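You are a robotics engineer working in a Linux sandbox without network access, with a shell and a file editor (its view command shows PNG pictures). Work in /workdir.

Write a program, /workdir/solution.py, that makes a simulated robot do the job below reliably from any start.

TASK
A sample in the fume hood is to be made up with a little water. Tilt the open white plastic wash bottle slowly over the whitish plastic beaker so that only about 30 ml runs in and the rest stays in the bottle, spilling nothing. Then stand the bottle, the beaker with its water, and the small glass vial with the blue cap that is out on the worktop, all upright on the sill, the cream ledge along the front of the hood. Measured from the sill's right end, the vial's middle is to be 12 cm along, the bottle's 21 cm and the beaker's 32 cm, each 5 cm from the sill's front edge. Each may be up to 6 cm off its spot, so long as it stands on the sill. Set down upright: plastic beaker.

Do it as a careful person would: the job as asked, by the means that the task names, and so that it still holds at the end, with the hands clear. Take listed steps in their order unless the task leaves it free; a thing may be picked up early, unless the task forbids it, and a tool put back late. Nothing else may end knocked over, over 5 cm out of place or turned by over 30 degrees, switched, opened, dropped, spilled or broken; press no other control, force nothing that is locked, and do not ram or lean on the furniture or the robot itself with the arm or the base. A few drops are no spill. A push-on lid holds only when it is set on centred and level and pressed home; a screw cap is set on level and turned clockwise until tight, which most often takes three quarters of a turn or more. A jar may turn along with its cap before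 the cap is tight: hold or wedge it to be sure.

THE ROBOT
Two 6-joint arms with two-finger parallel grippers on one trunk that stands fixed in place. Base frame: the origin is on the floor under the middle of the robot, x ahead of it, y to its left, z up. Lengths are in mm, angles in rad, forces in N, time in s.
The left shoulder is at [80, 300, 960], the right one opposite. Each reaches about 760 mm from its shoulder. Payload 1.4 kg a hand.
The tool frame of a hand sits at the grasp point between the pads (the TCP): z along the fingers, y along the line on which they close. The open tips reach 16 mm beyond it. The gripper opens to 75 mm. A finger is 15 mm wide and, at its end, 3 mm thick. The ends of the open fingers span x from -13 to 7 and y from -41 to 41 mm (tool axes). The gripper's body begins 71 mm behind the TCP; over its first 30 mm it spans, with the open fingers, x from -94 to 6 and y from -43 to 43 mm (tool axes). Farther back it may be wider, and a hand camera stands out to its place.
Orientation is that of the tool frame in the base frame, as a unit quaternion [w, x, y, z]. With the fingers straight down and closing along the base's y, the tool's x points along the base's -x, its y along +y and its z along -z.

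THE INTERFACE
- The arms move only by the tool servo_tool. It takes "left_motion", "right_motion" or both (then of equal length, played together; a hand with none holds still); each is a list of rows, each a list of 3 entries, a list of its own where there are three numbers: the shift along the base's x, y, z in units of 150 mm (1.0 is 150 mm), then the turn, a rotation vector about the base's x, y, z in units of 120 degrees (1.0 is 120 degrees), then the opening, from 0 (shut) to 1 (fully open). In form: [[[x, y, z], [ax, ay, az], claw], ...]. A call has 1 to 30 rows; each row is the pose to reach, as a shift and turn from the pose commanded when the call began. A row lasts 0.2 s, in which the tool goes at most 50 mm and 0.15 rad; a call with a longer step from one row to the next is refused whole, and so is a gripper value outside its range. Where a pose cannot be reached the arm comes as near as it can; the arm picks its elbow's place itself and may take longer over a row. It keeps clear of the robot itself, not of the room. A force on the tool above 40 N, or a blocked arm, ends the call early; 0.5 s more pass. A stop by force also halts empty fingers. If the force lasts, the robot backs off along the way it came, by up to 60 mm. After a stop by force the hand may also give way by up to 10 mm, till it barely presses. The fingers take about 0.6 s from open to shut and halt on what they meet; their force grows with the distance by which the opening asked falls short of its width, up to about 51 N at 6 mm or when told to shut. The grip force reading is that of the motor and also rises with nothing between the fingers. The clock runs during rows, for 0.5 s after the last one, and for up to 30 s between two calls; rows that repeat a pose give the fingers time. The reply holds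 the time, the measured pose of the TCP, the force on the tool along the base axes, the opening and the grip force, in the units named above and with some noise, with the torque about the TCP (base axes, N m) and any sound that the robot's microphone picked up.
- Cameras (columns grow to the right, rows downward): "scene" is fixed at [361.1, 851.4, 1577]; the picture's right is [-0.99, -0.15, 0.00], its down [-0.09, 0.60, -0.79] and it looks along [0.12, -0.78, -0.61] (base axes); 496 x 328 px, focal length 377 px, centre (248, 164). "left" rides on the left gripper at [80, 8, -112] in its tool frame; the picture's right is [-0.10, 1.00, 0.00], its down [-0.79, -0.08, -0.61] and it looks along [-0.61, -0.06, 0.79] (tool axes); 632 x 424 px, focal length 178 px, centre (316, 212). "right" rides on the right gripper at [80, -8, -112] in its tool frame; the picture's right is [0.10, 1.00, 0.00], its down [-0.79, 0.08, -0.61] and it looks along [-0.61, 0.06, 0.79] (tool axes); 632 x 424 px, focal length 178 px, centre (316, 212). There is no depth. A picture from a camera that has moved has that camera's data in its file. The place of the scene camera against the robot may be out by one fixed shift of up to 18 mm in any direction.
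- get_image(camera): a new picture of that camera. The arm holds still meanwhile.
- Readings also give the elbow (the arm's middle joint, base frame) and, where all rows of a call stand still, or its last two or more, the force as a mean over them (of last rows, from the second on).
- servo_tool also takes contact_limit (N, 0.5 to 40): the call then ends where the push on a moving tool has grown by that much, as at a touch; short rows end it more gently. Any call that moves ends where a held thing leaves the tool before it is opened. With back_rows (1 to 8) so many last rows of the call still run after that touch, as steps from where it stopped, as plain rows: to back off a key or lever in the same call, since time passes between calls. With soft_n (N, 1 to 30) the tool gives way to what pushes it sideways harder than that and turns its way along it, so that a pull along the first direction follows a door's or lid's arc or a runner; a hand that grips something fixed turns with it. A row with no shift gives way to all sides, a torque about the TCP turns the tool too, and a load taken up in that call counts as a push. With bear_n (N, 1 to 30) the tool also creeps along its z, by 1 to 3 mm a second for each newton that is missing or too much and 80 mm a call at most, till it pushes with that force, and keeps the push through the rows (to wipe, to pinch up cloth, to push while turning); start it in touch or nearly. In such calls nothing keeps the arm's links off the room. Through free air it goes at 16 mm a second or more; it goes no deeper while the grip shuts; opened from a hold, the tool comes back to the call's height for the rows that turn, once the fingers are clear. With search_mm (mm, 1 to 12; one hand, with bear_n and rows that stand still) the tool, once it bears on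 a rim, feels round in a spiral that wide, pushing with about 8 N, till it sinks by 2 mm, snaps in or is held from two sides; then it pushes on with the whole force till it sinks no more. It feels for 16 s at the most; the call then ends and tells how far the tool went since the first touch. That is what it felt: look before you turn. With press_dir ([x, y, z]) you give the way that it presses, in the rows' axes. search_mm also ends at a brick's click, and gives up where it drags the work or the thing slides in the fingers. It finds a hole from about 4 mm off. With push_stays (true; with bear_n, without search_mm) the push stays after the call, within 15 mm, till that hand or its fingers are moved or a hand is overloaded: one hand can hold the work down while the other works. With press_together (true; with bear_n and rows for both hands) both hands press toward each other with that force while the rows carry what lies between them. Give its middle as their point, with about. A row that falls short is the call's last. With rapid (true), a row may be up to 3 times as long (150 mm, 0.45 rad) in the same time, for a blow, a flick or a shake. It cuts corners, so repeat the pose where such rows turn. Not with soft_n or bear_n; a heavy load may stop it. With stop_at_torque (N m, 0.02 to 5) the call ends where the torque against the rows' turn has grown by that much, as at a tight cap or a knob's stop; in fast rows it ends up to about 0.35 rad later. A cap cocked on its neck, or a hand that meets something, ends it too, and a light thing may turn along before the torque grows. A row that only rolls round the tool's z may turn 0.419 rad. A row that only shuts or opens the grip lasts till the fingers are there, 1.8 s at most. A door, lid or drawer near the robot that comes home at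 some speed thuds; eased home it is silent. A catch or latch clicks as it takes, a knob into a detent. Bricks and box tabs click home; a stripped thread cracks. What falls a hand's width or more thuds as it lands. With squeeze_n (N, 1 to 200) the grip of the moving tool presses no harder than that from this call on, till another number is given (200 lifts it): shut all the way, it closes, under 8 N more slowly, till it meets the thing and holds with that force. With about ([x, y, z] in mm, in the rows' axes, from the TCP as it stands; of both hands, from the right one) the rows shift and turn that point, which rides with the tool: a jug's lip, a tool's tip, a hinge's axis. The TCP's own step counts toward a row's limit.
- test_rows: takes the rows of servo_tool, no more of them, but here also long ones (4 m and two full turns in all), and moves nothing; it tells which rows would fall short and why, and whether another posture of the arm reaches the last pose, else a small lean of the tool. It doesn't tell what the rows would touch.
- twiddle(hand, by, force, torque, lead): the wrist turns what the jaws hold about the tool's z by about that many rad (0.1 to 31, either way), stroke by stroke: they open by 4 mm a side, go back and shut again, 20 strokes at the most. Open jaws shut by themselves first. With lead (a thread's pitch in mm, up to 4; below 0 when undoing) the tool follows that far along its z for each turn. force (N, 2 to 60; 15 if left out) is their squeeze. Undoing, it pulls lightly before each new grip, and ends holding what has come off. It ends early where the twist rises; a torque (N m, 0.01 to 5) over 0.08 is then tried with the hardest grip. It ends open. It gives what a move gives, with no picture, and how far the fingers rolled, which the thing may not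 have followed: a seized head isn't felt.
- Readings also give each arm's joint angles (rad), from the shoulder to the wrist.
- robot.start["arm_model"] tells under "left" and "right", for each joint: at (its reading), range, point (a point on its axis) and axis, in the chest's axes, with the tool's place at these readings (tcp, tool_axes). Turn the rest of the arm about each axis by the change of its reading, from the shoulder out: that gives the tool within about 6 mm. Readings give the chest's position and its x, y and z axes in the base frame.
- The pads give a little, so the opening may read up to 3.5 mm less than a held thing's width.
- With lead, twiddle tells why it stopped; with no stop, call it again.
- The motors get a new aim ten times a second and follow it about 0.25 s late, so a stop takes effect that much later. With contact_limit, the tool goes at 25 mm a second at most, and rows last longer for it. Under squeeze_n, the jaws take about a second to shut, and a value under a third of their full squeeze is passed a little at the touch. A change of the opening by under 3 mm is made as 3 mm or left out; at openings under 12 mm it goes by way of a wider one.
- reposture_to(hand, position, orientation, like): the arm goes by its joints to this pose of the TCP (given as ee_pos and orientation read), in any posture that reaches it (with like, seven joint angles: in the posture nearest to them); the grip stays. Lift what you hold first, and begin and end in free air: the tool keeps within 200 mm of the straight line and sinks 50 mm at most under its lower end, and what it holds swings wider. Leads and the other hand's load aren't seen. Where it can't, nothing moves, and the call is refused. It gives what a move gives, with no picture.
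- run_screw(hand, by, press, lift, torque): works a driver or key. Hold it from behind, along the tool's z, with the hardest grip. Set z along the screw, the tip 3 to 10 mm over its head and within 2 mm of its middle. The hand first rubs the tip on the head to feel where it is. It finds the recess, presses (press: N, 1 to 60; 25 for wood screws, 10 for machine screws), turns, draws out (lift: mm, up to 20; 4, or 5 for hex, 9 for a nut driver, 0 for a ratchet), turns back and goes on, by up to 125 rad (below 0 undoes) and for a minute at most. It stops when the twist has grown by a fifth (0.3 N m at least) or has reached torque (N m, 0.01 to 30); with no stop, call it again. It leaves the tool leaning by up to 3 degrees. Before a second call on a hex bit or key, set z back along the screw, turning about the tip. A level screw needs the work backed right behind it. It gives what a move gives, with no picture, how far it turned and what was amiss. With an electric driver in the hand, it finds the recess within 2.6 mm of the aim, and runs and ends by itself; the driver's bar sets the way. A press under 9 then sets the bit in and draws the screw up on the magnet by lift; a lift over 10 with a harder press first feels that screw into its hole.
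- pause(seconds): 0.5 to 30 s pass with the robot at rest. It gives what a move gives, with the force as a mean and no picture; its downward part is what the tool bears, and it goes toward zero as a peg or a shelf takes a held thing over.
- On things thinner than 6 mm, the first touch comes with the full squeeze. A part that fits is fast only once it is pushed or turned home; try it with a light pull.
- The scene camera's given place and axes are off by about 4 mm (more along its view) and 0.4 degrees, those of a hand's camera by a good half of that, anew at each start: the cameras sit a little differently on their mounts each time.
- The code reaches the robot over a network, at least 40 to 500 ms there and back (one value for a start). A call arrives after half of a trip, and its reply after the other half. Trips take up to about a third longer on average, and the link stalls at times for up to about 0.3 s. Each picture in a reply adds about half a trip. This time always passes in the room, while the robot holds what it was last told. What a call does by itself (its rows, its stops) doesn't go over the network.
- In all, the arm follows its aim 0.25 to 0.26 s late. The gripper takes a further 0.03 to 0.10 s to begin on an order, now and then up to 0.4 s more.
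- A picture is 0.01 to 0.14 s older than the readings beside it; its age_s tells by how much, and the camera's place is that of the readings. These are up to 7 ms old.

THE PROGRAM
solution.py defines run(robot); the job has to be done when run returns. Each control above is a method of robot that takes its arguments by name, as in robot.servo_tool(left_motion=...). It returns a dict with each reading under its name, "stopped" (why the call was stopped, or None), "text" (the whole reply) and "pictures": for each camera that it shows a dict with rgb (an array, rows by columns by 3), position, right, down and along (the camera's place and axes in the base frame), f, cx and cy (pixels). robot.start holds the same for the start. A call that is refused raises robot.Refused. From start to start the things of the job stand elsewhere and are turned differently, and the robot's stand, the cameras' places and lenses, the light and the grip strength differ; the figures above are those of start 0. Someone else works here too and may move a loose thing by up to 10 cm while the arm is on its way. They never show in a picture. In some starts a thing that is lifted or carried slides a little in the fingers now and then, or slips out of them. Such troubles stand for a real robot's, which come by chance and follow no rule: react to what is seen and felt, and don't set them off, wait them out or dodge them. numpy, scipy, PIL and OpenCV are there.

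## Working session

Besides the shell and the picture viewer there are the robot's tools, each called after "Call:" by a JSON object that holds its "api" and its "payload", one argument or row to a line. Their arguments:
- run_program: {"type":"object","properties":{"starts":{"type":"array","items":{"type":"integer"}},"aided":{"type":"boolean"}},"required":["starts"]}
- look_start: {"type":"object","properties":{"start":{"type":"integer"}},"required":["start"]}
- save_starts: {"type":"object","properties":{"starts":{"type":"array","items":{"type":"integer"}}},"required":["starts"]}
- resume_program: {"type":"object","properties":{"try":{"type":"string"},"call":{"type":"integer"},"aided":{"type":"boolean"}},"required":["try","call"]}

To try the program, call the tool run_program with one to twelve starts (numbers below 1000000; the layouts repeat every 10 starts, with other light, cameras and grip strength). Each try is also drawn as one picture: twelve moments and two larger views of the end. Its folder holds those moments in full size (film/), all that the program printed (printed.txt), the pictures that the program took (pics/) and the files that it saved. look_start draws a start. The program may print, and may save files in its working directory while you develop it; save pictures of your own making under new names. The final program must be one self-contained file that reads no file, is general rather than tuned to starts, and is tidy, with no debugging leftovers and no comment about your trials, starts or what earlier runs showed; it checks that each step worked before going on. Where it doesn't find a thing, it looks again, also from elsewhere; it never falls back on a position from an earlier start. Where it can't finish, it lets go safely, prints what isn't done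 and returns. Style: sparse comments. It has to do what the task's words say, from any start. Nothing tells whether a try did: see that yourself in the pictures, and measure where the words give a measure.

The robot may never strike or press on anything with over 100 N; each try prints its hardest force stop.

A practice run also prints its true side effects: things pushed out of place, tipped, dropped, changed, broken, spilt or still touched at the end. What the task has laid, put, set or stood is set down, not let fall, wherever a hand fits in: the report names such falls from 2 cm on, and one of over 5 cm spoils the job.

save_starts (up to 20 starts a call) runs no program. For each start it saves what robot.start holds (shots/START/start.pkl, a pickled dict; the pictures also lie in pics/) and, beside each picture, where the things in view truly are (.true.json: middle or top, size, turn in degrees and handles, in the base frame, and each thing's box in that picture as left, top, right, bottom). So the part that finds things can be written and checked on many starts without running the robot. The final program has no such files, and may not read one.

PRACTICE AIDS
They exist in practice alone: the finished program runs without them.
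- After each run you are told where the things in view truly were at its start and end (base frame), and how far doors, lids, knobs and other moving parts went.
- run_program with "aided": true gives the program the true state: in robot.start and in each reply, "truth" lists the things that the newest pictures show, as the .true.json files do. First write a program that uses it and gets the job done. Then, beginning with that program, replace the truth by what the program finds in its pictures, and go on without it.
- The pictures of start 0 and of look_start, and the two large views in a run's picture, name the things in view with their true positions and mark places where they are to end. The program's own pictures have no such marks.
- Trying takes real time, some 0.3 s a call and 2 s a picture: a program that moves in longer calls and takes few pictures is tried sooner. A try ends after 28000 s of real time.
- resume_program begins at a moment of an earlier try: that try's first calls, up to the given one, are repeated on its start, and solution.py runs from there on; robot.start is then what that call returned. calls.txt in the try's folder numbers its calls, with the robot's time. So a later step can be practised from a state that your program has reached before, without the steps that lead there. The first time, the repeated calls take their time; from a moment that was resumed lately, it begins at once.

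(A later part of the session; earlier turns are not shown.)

Call:
{"api": "run_program", "payload": {
  "starts": [100,101,102,103,104,105,106,107,108,109]
}}

```text
start 100: the program ran to its end; ended at 310 s after 133 calls; force stops 0; side effects: none; picture: runs/013_start100/film.png
truly, at the start (base frame, mm): wash bottle middle [648.0, -154.0, 960.0], turned -90.0 degrees; plastic beaker middle [637.0, 36.0, 946.0], turned -90.0 degrees; hood sill top [564.0, 150.0, 918.0], turned -90.0 degrees; sample vial middle [720.0, -140.0, 936.0], turned -90.0 degrees; pink sill note middle [548.0, 371.0, 917.0], turned -90.0 degrees; steel cannula middle [556.0, 425.0, 923.0], turned -83.0 degrees; mantle plug middle [489.0, -343.0, 944.0], turned -90.0 degrees; stirrer knob middle [631.0, 448.0, 919.0], turned to 120.0 degrees (shut 0.0, open 240.0); desiccator tube middle [602.0, -213.0, 848.0]; water feed hose middle [685.0, 186.0, 997.0]; nitrogen knob middle [465.0, -328.0, 1177.0], turned to 0.0 degrees (shut 0.0, open 180.0); blue retort stand middle [728.0, 215.0, 1166.0], turned -90.0 degrees; mantle cord middle [567.0, -18.0, 850.0]; heating mantle middle [745.0, 397.0, 976.0], turned -90.0 degrees; three-neck flask middle [745.0, 397.0, 1011.0], turned -90.0 degrees; packing slab middle [353.0, 682.0, 839.0], turned -90.0 degrees
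truly, at the end (base frame, mm): wash bottle middle [559.0, -59.0, 981.0], turned -86.0 degrees; plastic beaker middle [563.0, 26.0, 965.0], turned -118.0 degrees; hood sill top [564.0, 150.0, 918.0], turned -90.0 degrees; sample vial middle [562.0, -136.0, 958.0], turned -89.0 degrees; blue cap middle [562.0, -136.0, 991.0], turned -89.0 degrees; nitrogen knob middle [465.0, -328.0, 1177.0], turned to 0.0 degrees (shut 0.0, open 180.0); mantle socket switch middle [491.0, -310.0, 959.0], turned to 0.7 degrees (shut -8.0, open 8.0); pink sill note middle [548.0, 371.0, 917.0], turned -90.0 degrees; steel cannula middle [556.0, 425.0, 923.0], turned -83.0 degrees; mantle plug middle [489.0, -343.0, 944.0], turned -90.0 degrees; water feed hose middle [685.0, 186.0, 997.0]; mantle cord middle [567.0, -18.0, 850.0]; desiccator tube middle [602.0, -213.0, 848.0]; blue retort stand middle [728.0, 215.0, 1166.0], turned -90.0 degrees; red marker middle [697.0, -45.0, 903.0], turned -92.0 degrees; stirrer knob middle [631.0, 448.0, 919.0], turned to 120.0 degrees (shut 0.0, open 240.0)
truly, parts that move: stirrer knob turns from 0 (shut) to 240 (open) degrees: 120 at the start, 120 to 120 on the way, 120 at the end; nitrogen knob turns from 0 (shut) to 180 (open) degrees: 0 at the start, 0 to 0 on the way, 0 at the end; mantle socket switch turns from -8 (shut) to 8 (open) degrees: -0.5 at the start, -10.8 to 12.7 on the way, 0.7 at the end; desiccator stopcock turns from 0 (shut) to 90 (open) degrees: 0 at the start, 0 to 0 on the way, 0 at the end; side clamp screw turns from 0 (shut) to 180 (open) degrees: 0 at the start, 0 to 0 on the way, 0 at the end; mantle plus key slides from 0 (shut) to 2 (open) mm: -0 at the start, -0 to -0 on the way, -0 at the end; side clamp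 slides from -143 (shut) to 352 (open) mm: -0 at the start, -0 to -0 on the way, -0 at the end; mantle minus key slides from 0 (shut) to 2 (open) mm: -0 at the start, -0 to -0 on the way, -0 at the end
v 64.5 (4, 3.0) t 103.1 v 35.5 (4, 30.5) Done, with about 29 ml in the beaker.

start 101: the program ran to its end; ended at 314 s after 133 calls; force stops 0; side effects: none; picture: runs/013_start101/film.png
truly, at the start (base frame, mm): wash bottle middle [652.0, -135.0, 960.0], turned 86.0 degrees; plastic beaker middle [637.0, 36.0, 946.0], turned -90.0 degrees; hood sill top [564.0, 150.0, 918.0], turned -90.0 degrees; sample vial middle [720.0, -140.0, 936.0], turned -90.0 degrees; pink sill note middle [548.0, 371.0, 917.0], turned -90.0 degrees; steel cannula middle [556.0, 425.0, 923.0], turned -83.0 degrees; mantle plug middle [489.0, -343.0, 944.0], turned -90.0 degrees; stirrer knob middle [631.0, 448.0, 919.0], turned to 120.0 degrees (shut 0.0, open 240.0); desiccator tube middle [602.0, -213.0, 848.0]; water feed hose middle [685.0, 186.0, 997.0]; nitrogen knob middle [465.0, -328.0, 1177.0], turned to 0.0 degrees (shut 0.0, open 180.0); blue retort stand middle [728.0, 215.0, 1166.0], turned -90.0 degrees; mantle cord middle [567.0, -18.0, 850.0]; heating mantle middle [745.0, 397.0, 976.0], turned -90.0 degrees; three-neck flask middle [745.0, 397.0, 1011.0], turned -90.0 degrees; packing slab middle [353.0, 682.0, 839.0], turned -90.0 degrees
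truly, at the end (base frame, mm): wash bottle middle [560.0, -56.0, 981.0], turned 85.0 degrees; plastic beaker middle [562.0, 28.0, 965.0], turned -130.0 degrees; hood sill top [564.0, 150.0, 918.0], turned -90.0 degrees; sample vial middle [554.0, -140.0, 958.0], turned -89.0 degrees; blue cap middle [554.0, -140.0, 991.0], turned -89.0 degrees; nitrogen knob middle [465.0, -328.0, 1177.0], turned to 0.0 degrees (shut 0.0, open 180.0); mantle socket switch middle [491.0, -310.0, 959.0], turned to 0.5 degrees (shut -8.0, open 8.0); pink sill note middle [548.0, 371.0, 917.0], turned -90.0 degrees; steel cannula middle [556.0, 425.0, 923.0], turned -83.0 degrees; mantle plug middle [489.0, -343.0, 944.0], turned -90.0 degrees; water feed hose middle [685.0, 186.0, 997.0]; mantle cord middle [567.0, -18.0, 850.0]; desiccator tube middle [602.0, -213.0, 848.0]; blue retort stand middle [728.0, 215.0, 1166.0], turned -90.0 degrees; stirrer knob middle [631.0, 448.0, 919.0], turned to 120.0 degrees (shut 0.0, open 240.0); red marker middle [697.0, -45.0, 903.0], turned -92.0 degrees
truly, parts that move: stirrer knob turns from 0 (shut) to 240 (open) degrees: 120 at the start, 120 to 120 on the way, 120 at the end; nitrogen knob turns from 0 (shut) to 180 (open) degrees: 0 at the start, 0 to 0 on the way, 0 at the end; mantle socket switch turns from -8 (shut) to 8 (open) degrees: 12 at the start, -10.3 to 12.8 on the way, 0.5 at the end; desiccator stopcock turns from 0 (shut) to 90 (open) degrees: 0 at the start, 0 to 0 on the way, 0 at the end; side clamp screw turns from 0 (shut) to 180 (open) degrees: 0 at the start, 0 to 0 on the way, 0 at the end; mantle plus key slides from 0 (shut) to 2 (open) mm: -0 at the start, -0 to -0 on the way, -0 at the end; side clamp slides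 from -143 (shut) to 352 (open) mm: -0 at the start, -0 to -0 on the way, -0 at the end; mantle minus key slides from 0 (shut) to 2 (open) mm: -0 at the start, -0 to -0 on the way, -0 at the end
v 78.4 (4, 3.5) t 100.3 v 49.4 (4, 8.4) Done, with about 29 ml in the beaker.

start 102: the program ran to its end; ended at 286 s after 130 calls; force stops 0; side effects: none; picture: runs/013_start102/film.png
truly, at the start (base frame, mm): wash bottle middle [548.0, -104.0, 960.0], turned -90.0 degrees; plastic beaker middle [537.0, 86.0, 946.0], turned -90.0 degrees; hood sill top [464.0, 200.0, 918.0], turned -90.0 degrees; sample vial middle [620.0, -90.0, 936.0], turned -90.0 degrees; pink sill note middle [448.0, 421.0, 917.0], turned -90.0 degrees; steel cannula middle [456.0, 475.0, 923.0], turned -83.0 degrees; mantle plug middle [389.0, -293.0, 944.0], turned -90.0 degrees; mantle socket switch middle [391.0, -260.0, 959.0], turned to 7.5 degrees (shut -8.0, open 8.0); nitrogen knob middle [365.0, -278.0, 1177.0], turned to 0.0 degrees (shut 0.0, open 180.0); water feed hose middle [585.0, 236.0, 997.0]; stirrer knob middle [531.0, 498.0, 919.0], turned to 120.0 degrees (shut 0.0, open 240.0); blue retort stand middle [628.0, 265.0, 1166.0], turned -90.0 degrees; rubber septum middle [646.0, 412.0, 1066.0], turned -90.0 degrees; mantle cord middle [467.0, 32.0, 850.0]; large joint clip middle [637.0, 447.0, 1069.0], turned -90.0 degrees; foil collar middle [645.0, 447.0, 1045.0], turned -90.0 degrees
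truly, at the end (base frame, mm): wash bottle middle [456.0, -12.0, 981.0], turned -88.0 degrees; plastic beaker middle [468.0, 72.0, 965.0], turned -119.0 degrees; hood sill top [464.0, 200.0, 918.0], turned -90.0 degrees; sample vial middle [449.0, -97.0, 958.0], turned -80.0 degrees; blue cap middle [449.0, -97.0, 991.0], turned -80.0 degrees; nitrogen knob middle [365.0, -278.0, 1177.0], turned to 0.0 degrees (shut 0.0, open 180.0); mantle socket switch middle [391.0, -260.0, 959.0], turned to -2.7 degrees (shut -8.0, open 8.0); pink sill note middle [448.0, 421.0, 917.0], turned -90.0 degrees; steel cannula middle [456.0, 475.0, 923.0], turned -83.0 degrees; mantle plug middle [389.0, -293.0, 944.0], turned -90.0 degrees; water feed hose middle [585.0, 236.0, 997.0]; mantle cord middle [467.0, 32.0, 850.0]; desiccator tube middle [502.0, -163.0, 848.0]; blue retort stand middle [628.0, 265.0, 1166.0], turned -90.0 degrees; stirrer knob middle [531.0, 498.0, 919.0], turned to 120.0 degrees (shut 0.0, open 240.0); rubber septum middle [646.0, 412.0, 1066.0], turned -90.0 degrees
truly, parts that move: mantle socket switch turns from -8 (shut) to 8 (open) degrees: 7.5 at the start, -13.5 to 12.4 on the way, -2.7 at the end; nitrogen knob turns from 0 (shut) to 180 (open) degrees: 0 at the start, 0 to 0 on the way, 0 at the end; stirrer knob turns from 0 (shut) to 240 (open) degrees: 120 at the start, 120 to 120 on the way, 120 at the end; mantle plus key slides from 0 (shut) to 2 (open) mm: -0 at the start, -0 to -0 on the way, -0 at the end; desiccator stopcock turns from 0 (shut) to 90 (open) degrees: 0 at the start, 0 to 0 on the way, 0 at the end; side clamp screw turns from 0 (shut) to 180 (open) degrees: 0 at the start, 0 to 0 on the way, 0 at the end; side clamp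 slides from -143 (shut) to 352 (open) mm: -0 at the start, -0 to -0 on the way, -0 at the end; mantle minus key slides from 0 (shut) to 2 (open) mm: -0 at the start, -0 to -0 on the way, -0 at the end
v 88.7 (4, 3.8) t 98.7 v 58.4 (4, 24.7) Done, with about 30 ml in the beaker.

start 103: the program ran to its end; ended at 394 s after 173 calls; force stops 0; side effects: none; picture: runs/013_start103/film.png
truly, at the start (base frame, mm): wash bottle middle [548.0, -154.0, 960.0], turned -90.0 degrees; plastic beaker middle [537.0, 36.0, 946.0], turned -90.0 degrees; hood sill top [464.0, 150.0, 918.0], turned -90.0 degrees; sample vial middle [620.0, -140.0, 936.0], turned -90.0 degrees; pink sill note middle [448.0, 371.0, 917.0], turned -90.0 degrees; steel cannula middle [456.0, 425.0, 923.0], turned -83.0 degrees; nitrogen knob middle [365.0, -328.0, 1177.0], turned to 0.0 degrees (shut 0.0, open 180.0); stirrer knob middle [531.0, 448.0, 919.0], turned to 120.0 degrees (shut 0.0, open 240.0); water feed hose middle [585.0, 186.0, 997.0]; large joint clip middle [637.0, 397.0, 1069.0], turned -90.0 degrees; blue retort stand middle [628.0, 215.0, 1166.0], turned -90.0 degrees; foil collar middle [645.0, 397.0, 1045.0], turned -90.0 degrees; three-neck flask middle [645.0, 397.0, 1011.0], turned -90.0 degrees; small joint clip middle [639.0, 432.0, 1064.0], turned -90.0 degrees; heating mantle middle [645.0, 397.0, 976.0], turned -90.0 degrees; rubber vacuum hose middle [571.0, 501.0, 1183.0]
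truly, at the end (base frame, mm): wash bottle middle [457.0, -57.0, 981.0], turned -89.0 degrees; plastic beaker middle [469.0, 22.0, 965.0], turned -138.0 degrees; hood sill top [464.0, 150.0, 918.0], turned -90.0 degrees; sample vial middle [460.0, -138.0, 958.0], turned -84.0 degrees; blue cap middle [460.0, -138.0, 991.0], turned -84.0 degrees; nitrogen knob middle [365.0, -328.0, 1177.0], turned to 0.0 degrees (shut 0.0, open 180.0); mantle socket switch middle [391.0, -310.0, 959.0], turned to -3.5 degrees (shut -8.0, open 8.0); pink sill note middle [448.0, 371.0, 917.0], turned -90.0 degrees; steel cannula middle [456.0, 425.0, 923.0], turned -83.0 degrees; mantle plug middle [389.0, -343.0, 944.0], turned -90.0 degrees; water feed hose middle [585.0, 186.0, 997.0]; mantle plus key middle [535.0, 352.0, 935.0], slid to -0.0 (shut 0.0, open 2.0); mantle minus key middle [535.0, 352.0, 922.0], slid to -0.0 (shut 0.0, open 2.0); mantle heat key middle [535.0, 352.0, 910.0], slid to -0.0 (shut 0.0, open 2.0); mantle cord middle [467.0, -18.0, 850.0]; desiccator tube middle [502.0, -213.0, 848.0]
truly, parts that move: nitrogen knob turns from 0 (shut) to 180 (open) degrees: 0 at the start, 0 to 0 on the way, 0 at the end; stirrer knob turns from 0 (shut) to 240 (open) degrees: 120 at the start, 120 to 120 on the way, 120 at the end; mantle socket switch turns from -8 (shut) to 8 (open) degrees: -0.8 at the start, -9.4 to 12.8 on the way, -3.5 at the end; mantle plus key slides from 0 (shut) to 2 (open) mm: -0 at the start, -0 to -0 on the way, -0 at the end; desiccator stopcock turns from 0 (shut) to 90 (open) degrees: 0 at the start, 0 to 0 on the way, 0 at the end; side clamp screw turns from 0 (shut) to 180 (open) degrees: 0 at the start, 0 to 0 on the way, 0 at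 the end; side clamp slides from -143 (shut) to 352 (open) mm: -0 at the start, -0 to -0 on the way, -0 at the end; mantle minus key slides from 0 (shut) to 2 (open) mm: -0 at the start, -0 to -0 on the way, -0 at the end
v 62.2 (4, 3.4) t 102.7 v 36.2 (4, 20.7) t 103.8 v 30.4 (4, 15.5) stand: the beaker isn't seen on its spot
stand: the left hand has no clear way in
stand: the right hand has no clear way in
stand: the left hand has no clear way in
stand: the right hand has no clear way in
Done, with about 32 ml in the beaker.

start 104: the program ran to its end; ended at 301 s after 135 calls; force stops 0; side effects: none; picture: runs/013_start104/film.png
truly, at the start (base frame, mm): wash bottle middle [598.0, -154.0, 960.0], turned -90.0 degrees; plastic beaker middle [587.0, 36.0, 946.0], turned -90.0 degrees; hood sill top [514.0, 150.0, 918.0], turned -90.0 degrees; sample vial middle [670.0, -140.0, 936.0], turned -90.0 degrees; steel cannula middle [506.0, 425.0, 923.0], turned -83.0 degrees; mantle socket switch middle [441.0, -310.0, 959.0], turned to 3.5 degrees (shut -8.0, open 8.0); mantle plug middle [439.0, -343.0, 944.0], turned -90.0 degrees; mantle minus key middle [585.0, 352.0, 922.0], slid to -0.0 (shut 0.0, open 2.0); mantle plus key middle [585.0, 352.0, 935.0], slid to -0.0 (shut 0.0, open 2.0); stirrer knob middle [581.0, 448.0, 919.0], turned to 120.0 degrees (shut 0.0, open 240.0); desiccator tube middle [552.0, -213.0, 848.0]; water feed hose middle [635.0, 186.0, 997.0]; blue retort stand middle [678.0, 215.0, 1166.0], turned -90.0 degrees; mantle cord middle [517.0, -18.0, 850.0]; heating mantle middle [695.0, 397.0, 976.0], turned -90.0 degrees; nitrogen knob middle [415.0, -328.0, 1177.0], turned to 0.0 degrees (shut 0.0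, open 180.0)
truly, at the end (base frame, mm): wash bottle middle [506.0, -59.0, 981.0], turned -90.0 degrees; plastic beaker middle [519.0, 41.0, 965.0], turned -134.0 degrees; hood sill top [514.0, 150.0, 918.0], turned -90.0 degrees; sample vial middle [507.0, -142.0, 958.0], turned -89.0 degrees; blue cap middle [507.0, -142.0, 991.0], turned -89.0 degrees; nitrogen knob middle [415.0, -328.0, 1177.0], turned to 0.0 degrees (shut 0.0, open 180.0); mantle socket switch middle [441.0, -310.0, 959.0], turned to -10.8 degrees (shut -8.0, open 8.0); pink sill note middle [498.0, 371.0, 917.0], turned -90.0 degrees; steel cannula middle [506.0, 425.0, 923.0], turned -83.0 degrees; mantle plug middle [439.0, -343.0, 944.0], turned -90.0 degrees; water feed hose middle [636.0, 186.0, 997.0]; mantle cord middle [517.0, -18.0, 850.0]; desiccator tube middle [552.0, -213.0, 848.0]; stirrer knob middle [581.0, 448.0, 919.0], turned to 120.0 degrees (shut 0.0, open 240.0); blue retort stand middle [678.0, 215.0, 1166.0], turned -90.0 degrees; red marker middle [647.0, -45.0, 903.0], turned -92.0 degrees
truly, parts that move: mantle socket switch turns from -8 (shut) to 8 (open) degrees: 3.5 at the start, -13.1 to 9.1 on the way, -10.8 at the end; mantle minus key slides from 0 (shut) to 2 (open) mm: -0 at the start, -0 to -0 on the way, -0 at the end; mantle plus key slides from 0 (shut) to 2 (open) mm: -0 at the start, -0 to -0 on the way, -0 at the end; stirrer knob turns from 0 (shut) to 240 (open) degrees: 120 at the start, 120 to 120 on the way, 120 at the end; nitrogen knob turns from 0 (shut) to 180 (open) degrees: 0 at the start, 0 to 0 on the way, 0 at the end; hood light switch turns from -8 (shut) to 8 (open) degrees: 8 at the start, 8 to 8 on the way, 8 at the end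; desiccator stopcock turns from 0 (shut) to 90 (open) degrees: 0 at the start, 0 to 0 on the way, 0 at the end; side clamp screw turns from 0 (shut) to 180 (open) degrees: 0 at the start, 0 to 0 on the way, 0 at the end
v 64.4 (4, 3.2) t 103.1 v 32.7 (4, 30.8) Done, with about 32 ml in the beaker.

start 105: the program ran to its end; ended at 337 s after 135 calls; force stops 0; side effects: none; picture: runs/013_start105/film.png
truly, at the start (base frame, mm): wash bottle middle [548.0, -104.0, 960.0], turned -90.0 degrees; plastic beaker middle [537.0, 86.0, 946.0], turned -90.0 degrees; hood sill top [464.0, 200.0, 918.0], turned -90.0 degrees; sample vial middle [620.0, -90.0, 936.0], turned -90.0 degrees; pink sill note middle [448.0, 421.0, 917.0], turned -90.0 degrees; steel cannula middle [456.0, 475.0, 923.0], turned -83.0 degrees; mantle plug middle [389.0, -293.0, 944.0], turned -90.0 degrees; mantle socket switch middle [391.0, -260.0, 959.0], turned to 3.2 degrees (shut -8.0, open 8.0); nitrogen knob middle [365.0, -278.0, 1177.0], turned to 0.0 degrees (shut 0.0, open 180.0); water feed hose middle [585.0, 236.0, 997.0]; stirrer knob middle [531.0, 498.0, 919.0], turned to 120.0 degrees (shut 0.0, open 240.0); blue retort stand middle [628.0, 265.0, 1166.0], turned -90.0 degrees; rubber septum middle [646.0, 412.0, 1066.0], turned -90.0 degrees; large joint clip middle [637.0, 447.0, 1069.0], turned -90.0 degrees; mantle cord middle [467.0, 32.0, 850.0]; foil collar middle [645.0, 447.0, 1045.0], turned -90.0 degrees
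truly, at the end (base frame, mm): wash bottle middle [457.0, -14.0, 981.0], turned -82.0 degrees; plastic beaker middle [465.0, 77.0, 965.0], turned -130.0 degrees; hood sill top [464.0, 200.0, 918.0], turned -90.0 degrees; sample vial middle [454.0, -97.0, 958.0], turned -78.0 degrees; blue cap middle [454.0, -97.0, 991.0], turned -78.0 degrees; nitrogen knob middle [365.0, -278.0, 1177.0], turned to 0.0 degrees (shut 0.0, open 180.0); mantle socket switch middle [391.0, -260.0, 959.0], turned to 2.1 degrees (shut -8.0, open 8.0); pink sill note middle [448.0, 421.0, 917.0], turned -90.0 degrees; steel cannula middle [456.0, 475.0, 923.0], turned -83.0 degrees; mantle plug middle [389.0, -293.0, 944.0], turned -90.0 degrees; water feed hose middle [585.0, 236.0, 997.0]; mantle cord middle [467.0, 32.0, 850.0]; desiccator tube middle [502.0, -163.0, 848.0]; blue retort stand middle [628.0, 265.0, 1166.0], turned -90.0 degrees; stirrer knob middle [531.0, 498.0, 919.0], turned to 120.0 degrees (shut 0.0, open 240.0); rubber septum middle [646.0, 412.0, 1066.0], turned -90.0 degrees
truly, parts that move: mantle socket switch turns from -8 (shut) to 8 (open) degrees: 3.2 at the start, -12 to 11.7 on the way, 2.1 at the end; nitrogen knob turns from 0 (shut) to 180 (open) degrees: 0 at the start, 0 to 0 on the way, 0 at the end; stirrer knob turns from 0 (shut) to 240 (open) degrees: 120 at the start, 120 to 120 on the way, 120 at the end; mantle plus key slides from 0 (shut) to 2 (open) mm: -0 at the start, -0 to -0 on the way, -0 at the end; desiccator stopcock turns from 0 (shut) to 90 (open) degrees: 0 at the start, 0 to 0 on the way, 0 at the end; side clamp screw turns from 0 (shut) to 180 (open) degrees: 0 at the start, 0 to 0 on the way, 0 at the end; mantle minus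 key slides from 0 (shut) to 2 (open) mm: -0 at the start, -0 to -0 on the way, -0 at the end; side clamp slides from -143 (shut) to 352 (open) mm: -0 at the start, -0 to -0 on the way, -0 at the end
v 63.0 (4, 3.5) t 103.4 v 31.7 (4, 34.2) Done, with about 31 ml in the beaker.

start 106: the program ran to its end; ended at 306 s after 134 calls; force stops 0; side effects: none; picture: runs/013_start106/film.png
truly, at the start (base frame, mm): wash bottle middle [548.0, -154.0, 960.0], turned -90.0 degrees; plastic beaker middle [537.0, 36.0, 946.0], turned -90.0 degrees; hood sill top [464.0, 150.0, 918.0], turned -90.0 degrees; sample vial middle [620.0, -140.0, 936.0], turned -90.0 degrees; pink sill note middle [448.0, 371.0, 917.0], turned -90.0 degrees; mantle plug middle [389.0, -343.0, 944.0], turned -90.0 degrees; steel cannula middle [456.0, 425.0, 923.0], turned -83.0 degrees; nitrogen knob middle [365.0, -328.0, 1177.0], turned to 0.0 degrees (shut 0.0, open 180.0); stirrer knob middle [531.0, 448.0, 919.0], turned to 120.0 degrees (shut 0.0, open 240.0); water feed hose middle [585.0, 186.0, 997.0]; blue retort stand middle [628.0, 215.0, 1166.0], turned -90.0 degrees; foil collar middle [645.0, 397.0, 1045.0], turned -90.0 degrees; three-neck flask middle [645.0, 397.0, 1011.0], turned -90.0 degrees; heating mantle middle [645.0, 397.0, 976.0], turned -90.0 degrees; rubber vacuum hose middle [571.0, 501.0, 1183.0]; temperature probe middle [649.0, 442.0, 1099.0], turned -90.0 degrees
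truly, at the end (base frame, mm): wash bottle middle [457.0, -62.0, 981.0], turned -84.0 degrees; plastic beaker middle [469.0, 12.0, 965.0], turned -138.0 degrees; hood sill top [464.0, 150.0, 918.0], turned -90.0 degrees; sample vial middle [457.0, -143.0, 958.0], turned -86.0 degrees; blue cap middle [457.0, -143.0, 991.0], turned -86.0 degrees; pink sill note middle [448.0, 371.0, 917.0], turned -90.0 degrees; steel cannula middle [456.0, 425.0, 923.0], turned -83.0 degrees; water feed hose middle [585.0, 186.0, 997.0]; mantle plus key middle [535.0, 352.0, 935.0], slid to -0.0 (shut 0.0, open 2.0); mantle minus key middle [535.0, 352.0, 922.0], slid to -0.0 (shut 0.0, open 2.0); nitrogen knob middle [365.0, -328.0, 1177.0], turned to 0.0 degrees (shut 0.0, open 180.0); mantle cord middle [467.0, -18.0, 850.0]; mantle heat key middle [535.0, 352.0, 910.0], slid to -0.0 (shut 0.0, open 2.0); mantle socket switch middle [391.0, -310.0, 959.0], turned to 5.5 degrees (shut -8.0, open 8.0); mantle plug middle [389.0, -343.0, 944.0], turned -90.0 degrees; red marker middle [597.0, -45.0, 903.0], turned -92.0 degrees
truly, parts that move: nitrogen knob turns from 0 (shut) to 180 (open) degrees: 0 at the start, 0 to 0 on the way, 0 at the end; stirrer knob turns from 0 (shut) to 240 (open) degrees: 120 at the start, 120 to 120 on the way, 120 at the end; mantle socket switch turns from -8 (shut) to 8 (open) degrees: 2.8 at the start, -9.9 to 11.1 on the way, 5.5 at the end; mantle plus key slides from 0 (shut) to 2 (open) mm: -0 at the start, -0 to -0 on the way, -0 at the end; desiccator stopcock turns from 0 (shut) to 90 (open) degrees: 0 at the start, 0 to 0 on the way, 0 at the end; side clamp screw turns from 0 (shut) to 180 (open) degrees: 0 at the start, 0 to 0 on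 the way, 0 at the end; mantle minus key slides from 0 (shut) to 2 (open) mm: -0 at the start, -0 to -0 on the way, -0 at the end; side clamp slides from -143 (shut) to 352 (open) mm: -0 at the start, -0 to -0 on the way, -0 at the end
v 73.6 (4, 3.9) t 101.1 v 42.0 (4, 28.2) Done, with about 32 ml in the beaker.

start 107: the program ran to its end; ended at 278 s after 136 calls; force stops 0; side effects: none; picture: runs/013_start107/film.png
truly, at the start (base frame, mm): wash bottle middle [598.0, -154.0, 960.0], turned -90.0 degrees; plastic beaker middle [587.0, 36.0, 946.0], turned -90.0 degrees; hood sill top [514.0, 150.0, 918.0], turned -90.0 degrees; sample vial middle [670.0, -140.0, 936.0], turned -90.0 degrees; steel cannula middle [506.0, 425.0, 923.0], turned -83.0 degrees; mantle socket switch middle [441.0, -310.0, 959.0], turned to 0.8 degrees (shut -8.0, open 8.0); mantle plug middle [439.0, -343.0, 944.0], turned -90.0 degrees; mantle minus key middle [585.0, 352.0, 922.0], slid to -0.0 (shut 0.0, open 2.0); mantle plus key middle [585.0, 352.0, 935.0], slid to -0.0 (shut 0.0, open 2.0); stirrer knob middle [581.0, 448.0, 919.0], turned to 120.0 degrees (shut 0.0, open 240.0); desiccator tube middle [552.0, -213.0, 848.0]; water feed hose middle [635.0, 186.0, 997.0]; blue retort stand middle [678.0, 215.0, 1166.0], turned -90.0 degrees; mantle cord middle [517.0, -18.0, 850.0]; nitrogen knob middle [415.0, -328.0, 1177.0], turned to 0.0 degrees (shut 0.0, open 180.0); heating mantle middle [695.0, 397.0, 976.0], turned -90.0 degrees
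truly, at the end (base frame, mm): wash bottle middle [503.0, -59.0, 981.0], turned -87.0 degrees; plastic beaker middle [517.0, 32.0, 965.0], turned -142.0 degrees; hood sill top [514.0, 150.0, 918.0], turned -90.0 degrees; sample vial middle [500.0, -146.0, 958.0], turned -90.0 degrees; blue cap middle [500.0, -146.0, 991.0], turned -90.0 degrees; nitrogen knob middle [415.0, -328.0, 1177.0], turned to 0.0 degrees (shut 0.0, open 180.0); mantle socket switch middle [441.0, -310.0, 959.0], turned to -0.3 degrees (shut -8.0, open 8.0); pink sill note middle [498.0, 371.0, 917.0], turned -90.0 degrees; steel cannula middle [506.0, 425.0, 923.0], turned -83.0 degrees; mantle plug middle [439.0, -343.0, 944.0], turned -90.0 degrees; water feed hose middle [635.0, 186.0, 997.0]; mantle cord middle [517.0, -18.0, 850.0]; desiccator tube middle [552.0, -213.0, 848.0]; stirrer knob middle [581.0, 448.0, 919.0], turned to 120.0 degrees (shut 0.0, open 240.0); blue retort stand middle [678.0, 215.0, 1166.0], turned -90.0 degrees; rubber septum middle [696.0, 362.0, 1066.0], turned -90.0 degrees
truly, parts that move: mantle socket switch turns from -8 (shut) to 8 (open) degrees: 0.8 at the start, -11.2 to 12 on the way, -0.3 at the end; mantle minus key slides from 0 (shut) to 2 (open) mm: -0 at the start, -0 to -0 on the way, -0 at the end; mantle plus key slides from 0 (shut) to 2 (open) mm: -0 at the start, -0 to -0 on the way, -0 at the end; stirrer knob turns from 0 (shut) to 240 (open) degrees: 120 at the start, 120 to 120 on the way, 120 at the end; nitrogen knob turns from 0 (shut) to 180 (open) degrees: 0 at the start, 0 to 0 on the way, 0 at the end; hood light switch turns from -8 (shut) to 8 (open) degrees: 8 at the start, 8 to 8 on the way, 8 at the end; hood fan switch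 turns from -8 (shut) to 8 (open) degrees: 8 at the start, 8 to 8 on the way, 8 at the end; desiccator stopcock turns from 0 (shut) to 90 (open) degrees: 0 at the start, 0 to 0 on the way, 0 at the end
v 87.3 (5, 2.2) t 98.7 v 57.2 (4, 2.6) Done, with about 30 ml in the beaker.

start 108: the program ran to its end; ended at 267 s after 131 calls; force stops 0; side effects: none; picture: runs/013_start108/film.png
truly, at the start (base frame, mm): wash bottle middle [548.0, -154.0, 960.0], turned -90.0 degrees; plastic beaker middle [537.0, 36.0, 946.0], turned -90.0 degrees; hood sill top [464.0, 150.0, 918.0], turned -90.0 degrees; sample vial middle [620.0, -140.0, 936.0], turned -90.0 degrees; pink sill note middle [448.0, 371.0, 917.0], turned -90.0 degrees; mantle plug middle [389.0, -343.0, 944.0], turned -90.0 degrees; steel cannula middle [456.0, 425.0, 923.0], turned -83.0 degrees; nitrogen knob middle [365.0, -328.0, 1177.0], turned to 0.0 degrees (shut 0.0, open 180.0); stirrer knob middle [531.0, 448.0, 919.0], turned to 120.0 degrees (shut 0.0, open 240.0); water feed hose middle [585.0, 186.0, 997.0]; rubber septum middle [646.0, 362.0, 1066.0], turned -90.0 degrees; blue retort stand middle [628.0, 215.0, 1166.0], turned -90.0 degrees; foil collar middle [645.0, 397.0, 1045.0], turned -90.0 degrees; three-neck flask middle [645.0, 397.0, 1011.0], turned -90.0 degrees; small joint clip middle [639.0, 432.0, 1064.0], turned -90.0 degrees; heating mantle middle [645.0, 397.0, 976.0], turned -90.0 degrees
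truly, at the end (base frame, mm): wash bottle middle [455.0, -58.0, 981.0], turned -89.0 degrees; plastic beaker middle [469.0, 31.0, 965.0], turned -135.0 degrees; hood sill top [464.0, 150.0, 918.0], turned -90.0 degrees; sample vial middle [459.0, -138.0, 958.0], turned -83.0 degrees; blue cap middle [459.0, -138.0, 991.0], turned -83.0 degrees; nitrogen knob middle [365.0, -328.0, 1177.0], turned to 0.0 degrees (shut 0.0, open 180.0); mantle socket switch middle [391.0, -310.0, 959.0], turned to -3.5 degrees (shut -8.0, open 8.0); pink sill note middle [448.0, 371.0, 917.0], turned -90.0 degrees; steel cannula middle [456.0, 425.0, 923.0], turned -83.0 degrees; mantle plug middle [389.0, -343.0, 944.0], turned -90.0 degrees; water feed hose middle [585.0, 186.0, 997.0]; mantle cord middle [467.0, -18.0, 850.0]; desiccator tube middle [502.0, -213.0, 848.0]; blue retort stand middle [628.0, 215.0, 1166.0], turned -90.0 degrees; stirrer knob middle [531.0, 448.0, 919.0], turned to 120.0 degrees (shut 0.0, open 240.0); rubber septum middle [646.0, 362.0, 1066.0], turned -90.0 degrees
truly, parts that move: nitrogen knob turns from 0 (shut) to 180 (open) degrees: 0 at the start, 0 to 0 on the way, 0 at the end; stirrer knob turns from 0 (shut) to 240 (open) degrees: 120 at the start, 120 to 120 on the way, 120 at the end; mantle socket switch turns from -8 (shut) to 8 (open) degrees: -1.5 at the start, -11.2 to 9.5 on the way, -3.5 at the end; mantle plus key slides from 0 (shut) to 2 (open) mm: -0 at the start, -0 to -0 on the way, -0 at the end; desiccator stopcock turns from 0 (shut) to 90 (open) degrees: 0 at the start, 0 to 0 on the way, 0 at the end; side clamp screw turns from 0 (shut) to 180 (open) degrees: 0 at the start, 0 to 0 on the way, 0 at the end; mantle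 minus key slides from 0 (shut) to 2 (open) mm: -0 at the start, -0 to -0 on the way, -0 at the end; side clamp slides from -143 (shut) to 352 (open) mm: -0 at the start, -0 to -0 on the way, -0 at the end
v 90.5 (4, 4.3) t 98.2 v 61.8 (4, 24.4) Done, with about 29 ml in the beaker.

start 109: the program ran to its end; ended at 347 s after 161 calls; force stops 0; side effects: none; picture: runs/013_start109/film.png
truly, at the start (base frame, mm): wash bottle middle [598.0, -154.0, 960.0], turned -90.0 degrees; plastic beaker middle [587.0, 36.0, 946.0], turned -90.0 degrees; hood sill top [514.0, 150.0, 918.0], turned -90.0 degrees; sample vial middle [670.0, -140.0, 936.0], turned -90.0 degrees; pink sill note middle [498.0, 371.0, 917.0], turned -90.0 degrees; steel cannula middle [506.0, 425.0, 923.0], turned -83.0 degrees; mantle socket switch middle [441.0, -310.0, 959.0], turned to 7.6 degrees (shut -8.0, open 8.0); mantle plug middle [439.0, -343.0, 944.0], turned -90.0 degrees; stirrer knob middle [581.0, 448.0, 919.0], turned to 120.0 degrees (shut 0.0, open 240.0); desiccator tube middle [552.0, -213.0, 848.0]; water feed hose middle [635.0, 186.0, 997.0]; blue retort stand middle [678.0, 215.0, 1166.0], turned -90.0 degrees; mantle cord middle [517.0, -18.0, 850.0]; nitrogen knob middle [415.0, -328.0, 1177.0], turned to 0.0 degrees (shut 0.0, open 180.0); heating mantle middle [695.0, 397.0, 976.0], turned -90.0 degrees; three-neck flask middle [695.0, 397.0, 1011.0], turned -90.0 degrees
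truly, at the end (base frame, mm): wash bottle middle [506.0, -68.0, 981.0], turned -89.0 degrees; plastic beaker middle [518.0, 16.0, 965.0], turned -138.0 degrees; hood sill top [514.0, 150.0, 918.0], turned -90.0 degrees; sample vial middle [510.0, -144.0, 958.0], turned -86.0 degrees; blue cap middle [510.0, -144.0, 991.0], turned -86.0 degrees; nitrogen knob middle [415.0, -328.0, 1177.0], turned to 0.0 degrees (shut 0.0, open 180.0); mantle socket switch middle [441.0, -310.0, 959.0], turned to 0.4 degrees (shut -8.0, open 8.0); pink sill note middle [498.0, 371.0, 917.0], turned -90.0 degrees; steel cannula middle [506.0, 425.0, 923.0], turned -83.0 degrees; mantle plug middle [439.0, -343.0, 944.0], turned -90.0 degrees; water feed hose middle [635.0, 186.0, 997.0]; mantle cord middle [517.0, -18.0, 850.0]; desiccator tube middle [552.0, -213.0, 848.0]; blue retort stand middle [678.0, 215.0, 1166.0], turned -90.0 degrees; red marker middle [647.0, -45.0, 903.0], turned -92.0 degrees; stirrer knob middle [581.0, 448.0, 919.0], turned to 120.0 degrees (shut 0.0, open 240.0)
truly, parts that move: mantle socket switch turns from -8 (shut) to 8 (open) degrees: 7.6 at the start, -11.5 to 11.9 on the way, 0.4 at the end; stirrer knob turns from 0 (shut) to 240 (open) degrees: 120 at the start, 120 to 120 on the way, 120 at the end; nitrogen knob turns from 0 (shut) to 180 (open) degrees: 0 at the start, 0 to 0 on the way, 0 at the end; desiccator stopcock turns from 0 (shut) to 90 (open) degrees: 0 at the start, 0 to 0 on the way, 0 at the end; side clamp screw turns from 0 (shut) to 180 (open) degrees: 0 at the start, 0 to 0 on the way, 0 at the end; mantle plus key slides from 0 (shut) to 2 (open) mm: -0 at the start, -0 to -0 on the way, -0 at the end; mantle minus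 key slides from 0 (shut) to 2 (open) mm: -0 at the start, -0 to -0 on the way, -0 at the end; side clamp slides from -143 (shut) to 352 (open) mm: -0 at the start, -0 to -0 on the way, -0 at the end
v 86.3 (4, 2.4) t 98.6 v 60.1 (4, 19.8) t 98.7 v 55.9 (4, 17.6) Done, with about 30 ml in the beaker.
```

```bash
cd /workdir; cat dev/tr.sh; for s in 100 101 102 103 104 105 106 107 108 109; do echo $s $(grep -h " spot " runs/013_start$s/trace.txt | grep -v TROUBLE | sed 's/.*spot//' | tr '\n' ' '); done; grep -n "TROUBLE" runs/013_start103/trace.txt
```

```text
# usage: tr.sh run from to [pattern-to-drop]
awk -v a=$2 -v b=$3 '{n=substr($1,2)+0; if(n>=a&&n<=b)print}' /workdir/runs/$1/trace.txt | grep -v "${4:-\] look}" | sed 's/do>attempt>//; s/dose>//; s/stand>//; s/>travel//; s/find>survey>//; s/np.float64//g; s/  */ /g; s/\[ /[/g; s/wash bottle/bottle/' | cut -c1-200
100 wash bottle [ 50. 199. 0.] beaker [ 59. 296. 0.] vial [ 49.5 120. 0. ]
101 wash bottle [ 50. 205. 0.] beaker [ 59. 302. 0.] vial [ 49.5 120. 0. ]
102 wash bottle [ 50. 201. 0.] beaker [ 59. 292. 0.] vial [ 49.5 120. 0. ]
103 wash bottle [ 50. 203. 0.] beaker [ 59. 282. 0.] vial [ 49.5 120. 0. ]
104 wash bottle [ 50. 203. 0.] beaker [ 59. 287. 0.] vial [ 49.5 120. 0. ]
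105 wash bottle [ 50. 199. 0.] beaker [ 59. 292. 0.] vial [ 49.5 120. 0. ]
106 wash bottle [ 50. 199. 0.] beaker [ 59. 278. 0.] vial [ 49.5 120. 0. ]
107 wash bottle [ 50. 205. 0.] beaker [ 59. 289. 0.] vial [ 49.5 120. 0. ]
108 wash bottle [ 50. 201. 0.] beaker [ 59. 287. 0.] vial [ 49.5 120. 0. ]
109 wash bottle [ 50. 189. 0.] beaker [ 59. 276. 0.] vial [ 49.5 116. 0. ]
185:[132 305s] TROUBLE the beaker isn't seen on its spot
191:[136 315s] TROUBLE the left hand has no clear way in
196:[139 321s] TROUBLE the right hand has no clear way in
201:[142 328s] TROUBLE the left hand has no clear way in
206:[145 334s] TROUBLE the right hand has no clear way in
```

View /workdir/runs/013_start103/film.png

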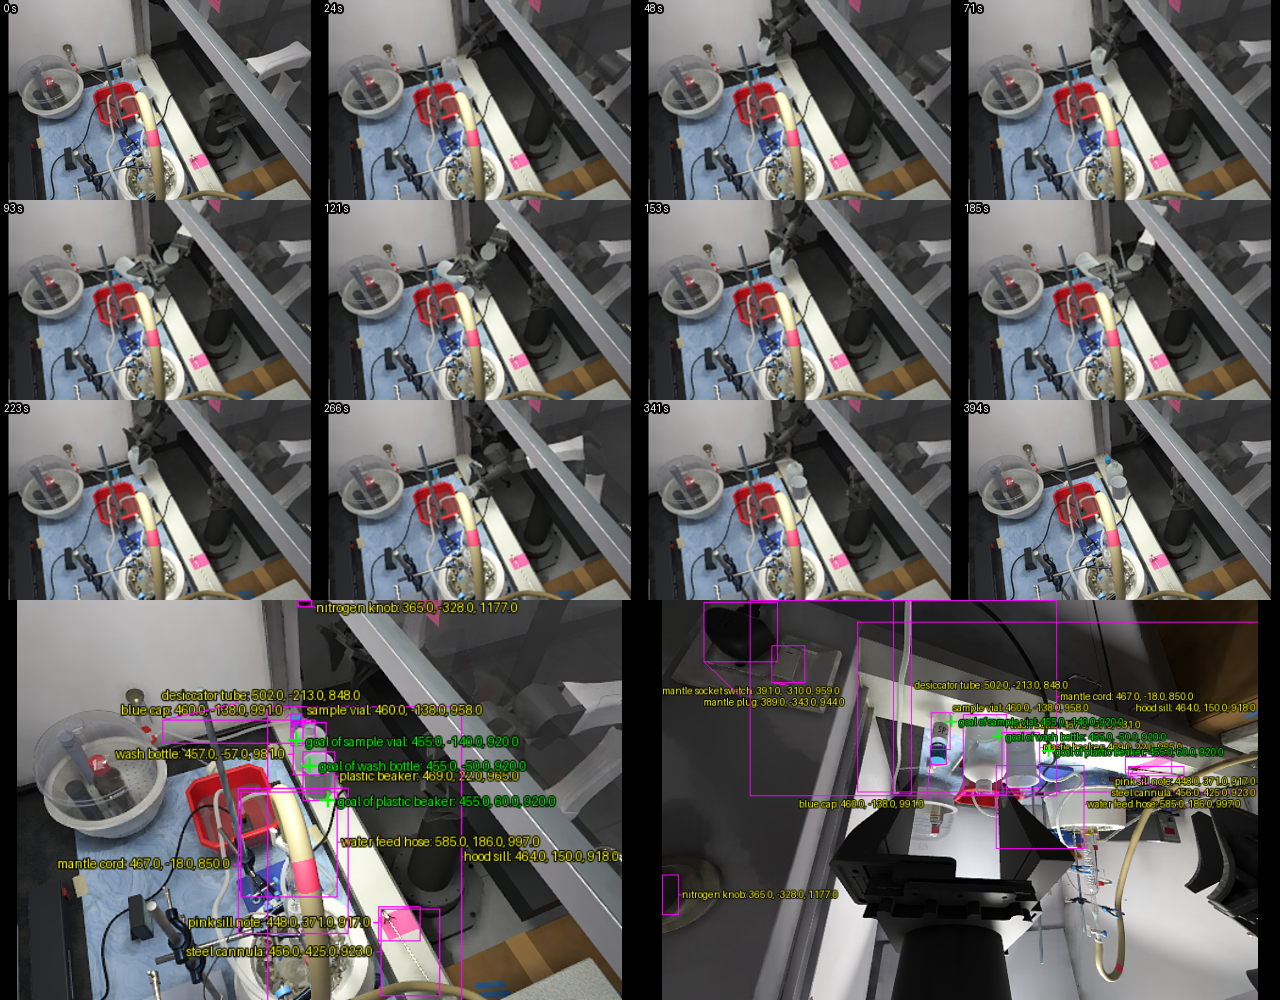

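```bash
cd /workdir; sh dev/tr.sh 013_start103 118 175 "xxxx" | cut -c1-170 | head -75
```

```text
[118 278s] move left pick 7 to [133.4 297. 85.1] miss [1. -0.1 -3. ] [0.3 0.3 -0. ] bias [-1 -1 -4 1 -1 2] w 65.3
[119 278s] look 41 left pick n 1 tcp [133.9 296.9 81.6] jump [-0.5 0.1 -0.4] [0.1 0. 0. ]
[119 278s] hand beaker [134.9 290. 18.1] tilt 6.3 score 0.69 tool [4.9 0.1 3.4] pitch 34.0 roll -1.3
[119 278s] spot beaker [59. 282. 0.]
[120 284s] move left put_down 15 to [58.9 282.1 85.9] miss [-0.7 1.3 -0.5] [0.2 0.3 0.2] bias [0 0 -4 -3 -2 2] w 65.3
[121 284s] look 42 left put_down n 4 tcp [54. 283.1 86.3] jump [-4.2 -0.3 0.9] [0.1 0.3 0. ]
[121 284s] hand beaker [53.5 282.7 22.5] tilt 0.9 score 0.66 tool [4.4 -0.2 3.9] pitch 33.9 roll -1.3
[122 287s] move left put_down 6 to [58.8 282.9 71.8] miss [-0.1 0.2 -0.2] [-0.1 0.1 -0.1] bias [1 0 -5 -2 0 1] w 65.3
[123 287s] look 43 left put_down n 4 tcp [58.6 282.8 72.2] jump [-0.1 -0.3 0.6] [0. -0. -0.]
[123 287s] hand beaker [58.5 282.5 8.1] tilt 0.3 score 0.60 tool [4.8 -0.2 3.8] pitch 33.5 roll -1.5
[124 291s] move left put_down 11 to [58.9 282.6 61.1] miss [1.1 -0.4 2.2] [-0.3 -0.3 0.1] bias [1 0 -5 -2 0 1] w 65.3
[125 291s] look 44 left put_down n 3 tcp [60.3 282.2 63.5] jump [0.2 -0.1 0.2] [0. -0. 0.]
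[125 291s] hand beaker [61.2 280.6 -0.5] tilt 0.7 score 0.69 tool [4.4 -0.1 4.2] pitch 33.7 roll -1.4
[126 293s] move left put_down>release 3 to [60.3 282.2 63.5] miss [0.6 -0.5 -0.4] [-0.1 -0.3 -0. ] bias [1 0 -5 -2 0 1] w 65.3
[127 294s] grip left 75.0 0.2
[128 298s] move left put_down>release 14 to [40.5 308.5 84.7] miss [0.7 0. 0.3] [0. -0.2 -0.2] bias [1 0 -5 -2 0 1] w 75.0
[129 301s] move left put_down>release 8 to [10. 348.7 117.1] miss [-0.1 -0.3 1.3] [-0. -0.3 -0.2] bias [0 1 -5 -1 0 3] w 75.0
[130 301s] look 45 left n 3 tcp [10.3 347.9 119. ] jump [0.3 -0.5 0.6] [-0. -0. -0.]
[130 301s] near beaker [60.7 282.9 -1.7] tilt 1.7 score 0.59 tool [7.9 2. 104.4] pitch 31.0 roll -0.3
[132 305s] TROUBLE the beaker isn't seen on its spot
[133 308s] move left survey>park 10 to [-60. 490. 150.] miss [1. 0.5 3.2] [0.1 -0.7 -0.1] bias [1 3 -1 -1 0 5] w 75.0
[134 308s] look 46 left pick>survey n 4 tcp [-58.2 490.3 153.6] jump [0.9 -0.2 0.4] [-0.2 -0.1 -0. ]
[134 308s] all bottle [52.8 201.3 -1.8] tilt 0.6 score 0.65 tool [-134.8 -187.1 222.1] pitch 49.6 roll -0.2
[134 308s] all beaker [32.7 224.5 1.1] tilt 13.3 score 0.69 tool [-112.1 -184. 221.9] pitch 37.7 roll -6.2
[134 308s] all vial [50. 120. 0.] tilt 0.0 score 0.00 tool [-162.3 -256.8 253.5] pitch 49.3 roll 0.3
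[136 315s] TROUBLE the left hand has no clear way in
[137 315s] look 47 right pick>survey n 4 tcp [-3.3 130. 172.7] jump [-0.3 -0.3 0.1] [0. -0.1 -0.1]
[137 315s] all bottle [51.6 201.6 -0. ] tilt 0.7 score 0.74 tool [7. 59.2 119. ] pitch 52.9 roll -0.6
[137 315s] all beaker [62. 277.7 0.6] tilt 0.7 score 0.71 tool [-4.1 132.2 146.7] pitch 53.0 roll -0.2
[137 315s] all vial [216.5 118.1 -23.6] tilt 0.2 score 0.50 tool [-88.7 -55.2 233.7] pitch 52.1 roll -0.2
[139 321s] TROUBLE the right hand has no clear way in
[140 321s] look 48 left pick>survey n 4 tcp [-57.9 490.7 154.1] jump [0.2 -0. -0.2] [-0.1 0. 0. ]
[140 321s] all bottle [62.4 182. -4.6] tilt 0.2 score 0.65 tool [-145.8 -198.8 236.9] pitch 49.2 roll 0.1
[140 321s] all beaker [36.1 218.4 -0.1] tilt 11.4 score 0.68 tool [-114. -186.7 226.1] pitch 38.9 roll -4.8
[140 321s] all vial [50. 120. 0.] tilt 0.0 score 0.00 tool [-160.8 -257.8 254. ] pitch 49.1 roll 0.3
[142 328s] TROUBLE the left hand has no clear way in
[143 328s] look 49 right pick>survey n 4 tcp [-3.2 129.9 172.7] jump [0.1 -0. -0.1] [0. -0. -0.]
[143 328s] all bottle [52.7 201.8 -0.5] tilt 0.7 score 0.75 tool [6.6 59.8 119.9] pitch 53.0 roll -0.2
[143 328s] all beaker [62.4 277.9 0.4] tilt 0.7 score 0.72 tool [-4.2 132.5 146.9] pitch 53.0 roll -0.2
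[143 328s] all vial [218.2 118. -24.4] tilt 0.3 score 0.52 tool [-89.5 -55.4 235.3] pitch 52.0 roll -0.2
[145 334s] TROUBLE the right hand has no clear way in
[146 334s] look 50 right pick>survey n 4 tcp [-3. 129.9 172.6] jump [0.1 0. -0.1] [0. -0. -0.]
[146 334s] all bottle [53.1 202. -0.5] tilt 0.9 score 0.75 tool [6.5 59.9 119.9] pitch 53.1 roll -0.2
[146 334s] all beaker [62.6 277.9 0.4] tilt 0.8 score 0.72 tool [-4.1 132.4 146.8] pitch 53.0 roll -0.2
[146 334s] all vial [217.7 117.8 -23.8] tilt 0.3 score 0.52 tool [-89.2 -55.3 234.4] pitch 52.1 roll -0.1
[147 341s] move right pick 12 to [130.7 102.5 89.1] miss [-1.3 -0.9 1.9] [0.1 -0. -0.2] bias [-1 -5 8 -13 -3 -3] w 48.0
[148 341s] look 51 right pick n 1 tcp [129.4 102.4 90.7] jump [-0.1 0.9 -0.4] [0.1 0.1 0.1]
[148 341s] near vial [217.9 118.5 -22.3] tilt 0.4 score 0.59 tool [-1. 0.4 101.9] pitch 27.7 roll 0.1
[149 344s] move right pick 6 to [161.8 108.5 74.2] miss [0.4 -0.1 1.3] [0.1 -0.2 -0.1] bias [0 -4 8 -12 -4 -4] w 48.0
[150 344s] look 52 right pick n 1 tcp [162.1 108.6 75.1] jump [-0.2 0.3 -0.4] [0. 0.1 0. ]
[150 344s] near vial [211.1 118.1 -20.8] tilt 0.3 score 0.57 tool [3.1 0.6 58.3] pitch 27.7 roll -0.1
[151 347s] move right pick 4 to [172.1 111. 66.3] miss [0. 0.7 0.7] [0.3 -0.2 -0. ] bias [0 -3 6 -8 -4 -6] w 48.0
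[152 347s] look 53 right pick n 1 tcp [171.6 111.6 65.2] jump [-0.5 -0.1 -1.8] [-0. 0.1 0.1]
[152 347s] near vial [211.4 118. -24.1] tilt 0.4 score 0.58 tool [1.5 -1. 46.9] pitch 27.5 roll 0.0
[153 352s] move right pick 16 to [210.2 117.6 42.8] miss [-1.8 -0.1 0. ] [-0.2 0.2 0.2] bias [0 -3 6 -8 -4 -6] w 48.0
[154 352s] look 54 right pick n 0 tcp [208.2 117.8 42.7] jump [-0.1 0.3 -0.2] [0. 0.1 0.1]
[154 352s] near vial [214.1 118.5 -24.1] tilt 0.3 score 0.58 tool [-1.9 -0.2 5.3] pitch 28.4 roll 0.1
[155 355s] grip right 24.3 17.7
[156 357s] move right pick 5 to [209.1 117.8 46. ] miss [-0. -0.2 -1.1] [-0.3 0.2 -0. ] bias [0 -3 6 -8 -4 -6] w 24.3
[157 360s] move right pick 8 to [209.1 117.8 89.2] miss [1.1 0.4 -4.4] [-0.1 0.3 0.2] bias [0 -9 7 -7 -2 -4] w 24.3
[158 360s] look 55 right pick n 0 tcp [210.6 118.2 85.6] jump [0.4 0. 0.9] [0. -0.2 0. ]
[158 360s] hand vial [215. 119. 18.3] tilt 0.4 score 0.56 tool [-1.1 -0.4 4.7] pitch 28.1 roll -0.5
[158 360s] spot vial [49.5 120. 0. ]
[159 366s] move right put_down 20 to [44.9 119.3 89.3] miss [-1.9 -0.5 0. ] [-0.2 -0.3 0.2] bias [-2 -3 1 -3 -3 -1] w 24.3
[160 366s] look 56 right put_down n 3 tcp [43.9 118.7 90.4] jump [0.9 -0.1 1.1] [-0. -0.1 -0.1]
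[160 366s] hand vial [48.2 119.6 23.1] tilt 0.4 score 0.59 tool [-1.1 -0.3 4.9] pitch 27.4 roll -1.0
[161 369s] move right put_down 6 to [44.7 119.1 75.3] miss [-1. 0.8 -0.7] [0.2 0.1 -0.1] bias [-2 -3 -1 -2 -5 -1] w 24.3
[162 369s] look 57 right put_down n 3 tcp [43.9 119.9 75. ] jump [0.2 -0. 0.5] [-0. 0.1 -0. ]
[162 369s] hand vial [48.5 121.3 8.6] tilt 2.3 score 0.70 tool [-3. 0. 6.8] pitch 25.3 roll -1.1
[163 373s] move right put_down 12 to [42.3 118.2 63.2] miss [3. 0.1 4.8] [0.6 -0.6 -0.2] bias [-2 -3 -1 -2 -5 -1] w 24.3
[164 373s] look 58 right put_down n 2 tcp [45.4 118.4 68. ] jump [0. 0.1 0.1] [0. 0. 0.]
[164 373s] hand vial [54.2 121. 2.4] tilt 0.3 score 0.73 tool [-4.1 0.3 8. ] pitch 24.7 roll -0.8
[165 375s] move right put_down>release 3 to [45.4 118.4 68. ] miss [-0.4 0.3 -0.1] [0. -0.4 -0. ] bias [-2 -3 -1 -2 -5 -1] w 24.3
[166 376s] grip right 48.4 0.1
[167 381s] move right put_down>release 15 to [9.2 110.2 84.2] miss [0.3 1.2 0.5] [0.2 -0.1 0.4] bias [-2 -3 -1 -2 -5 -1] w 48.4
```

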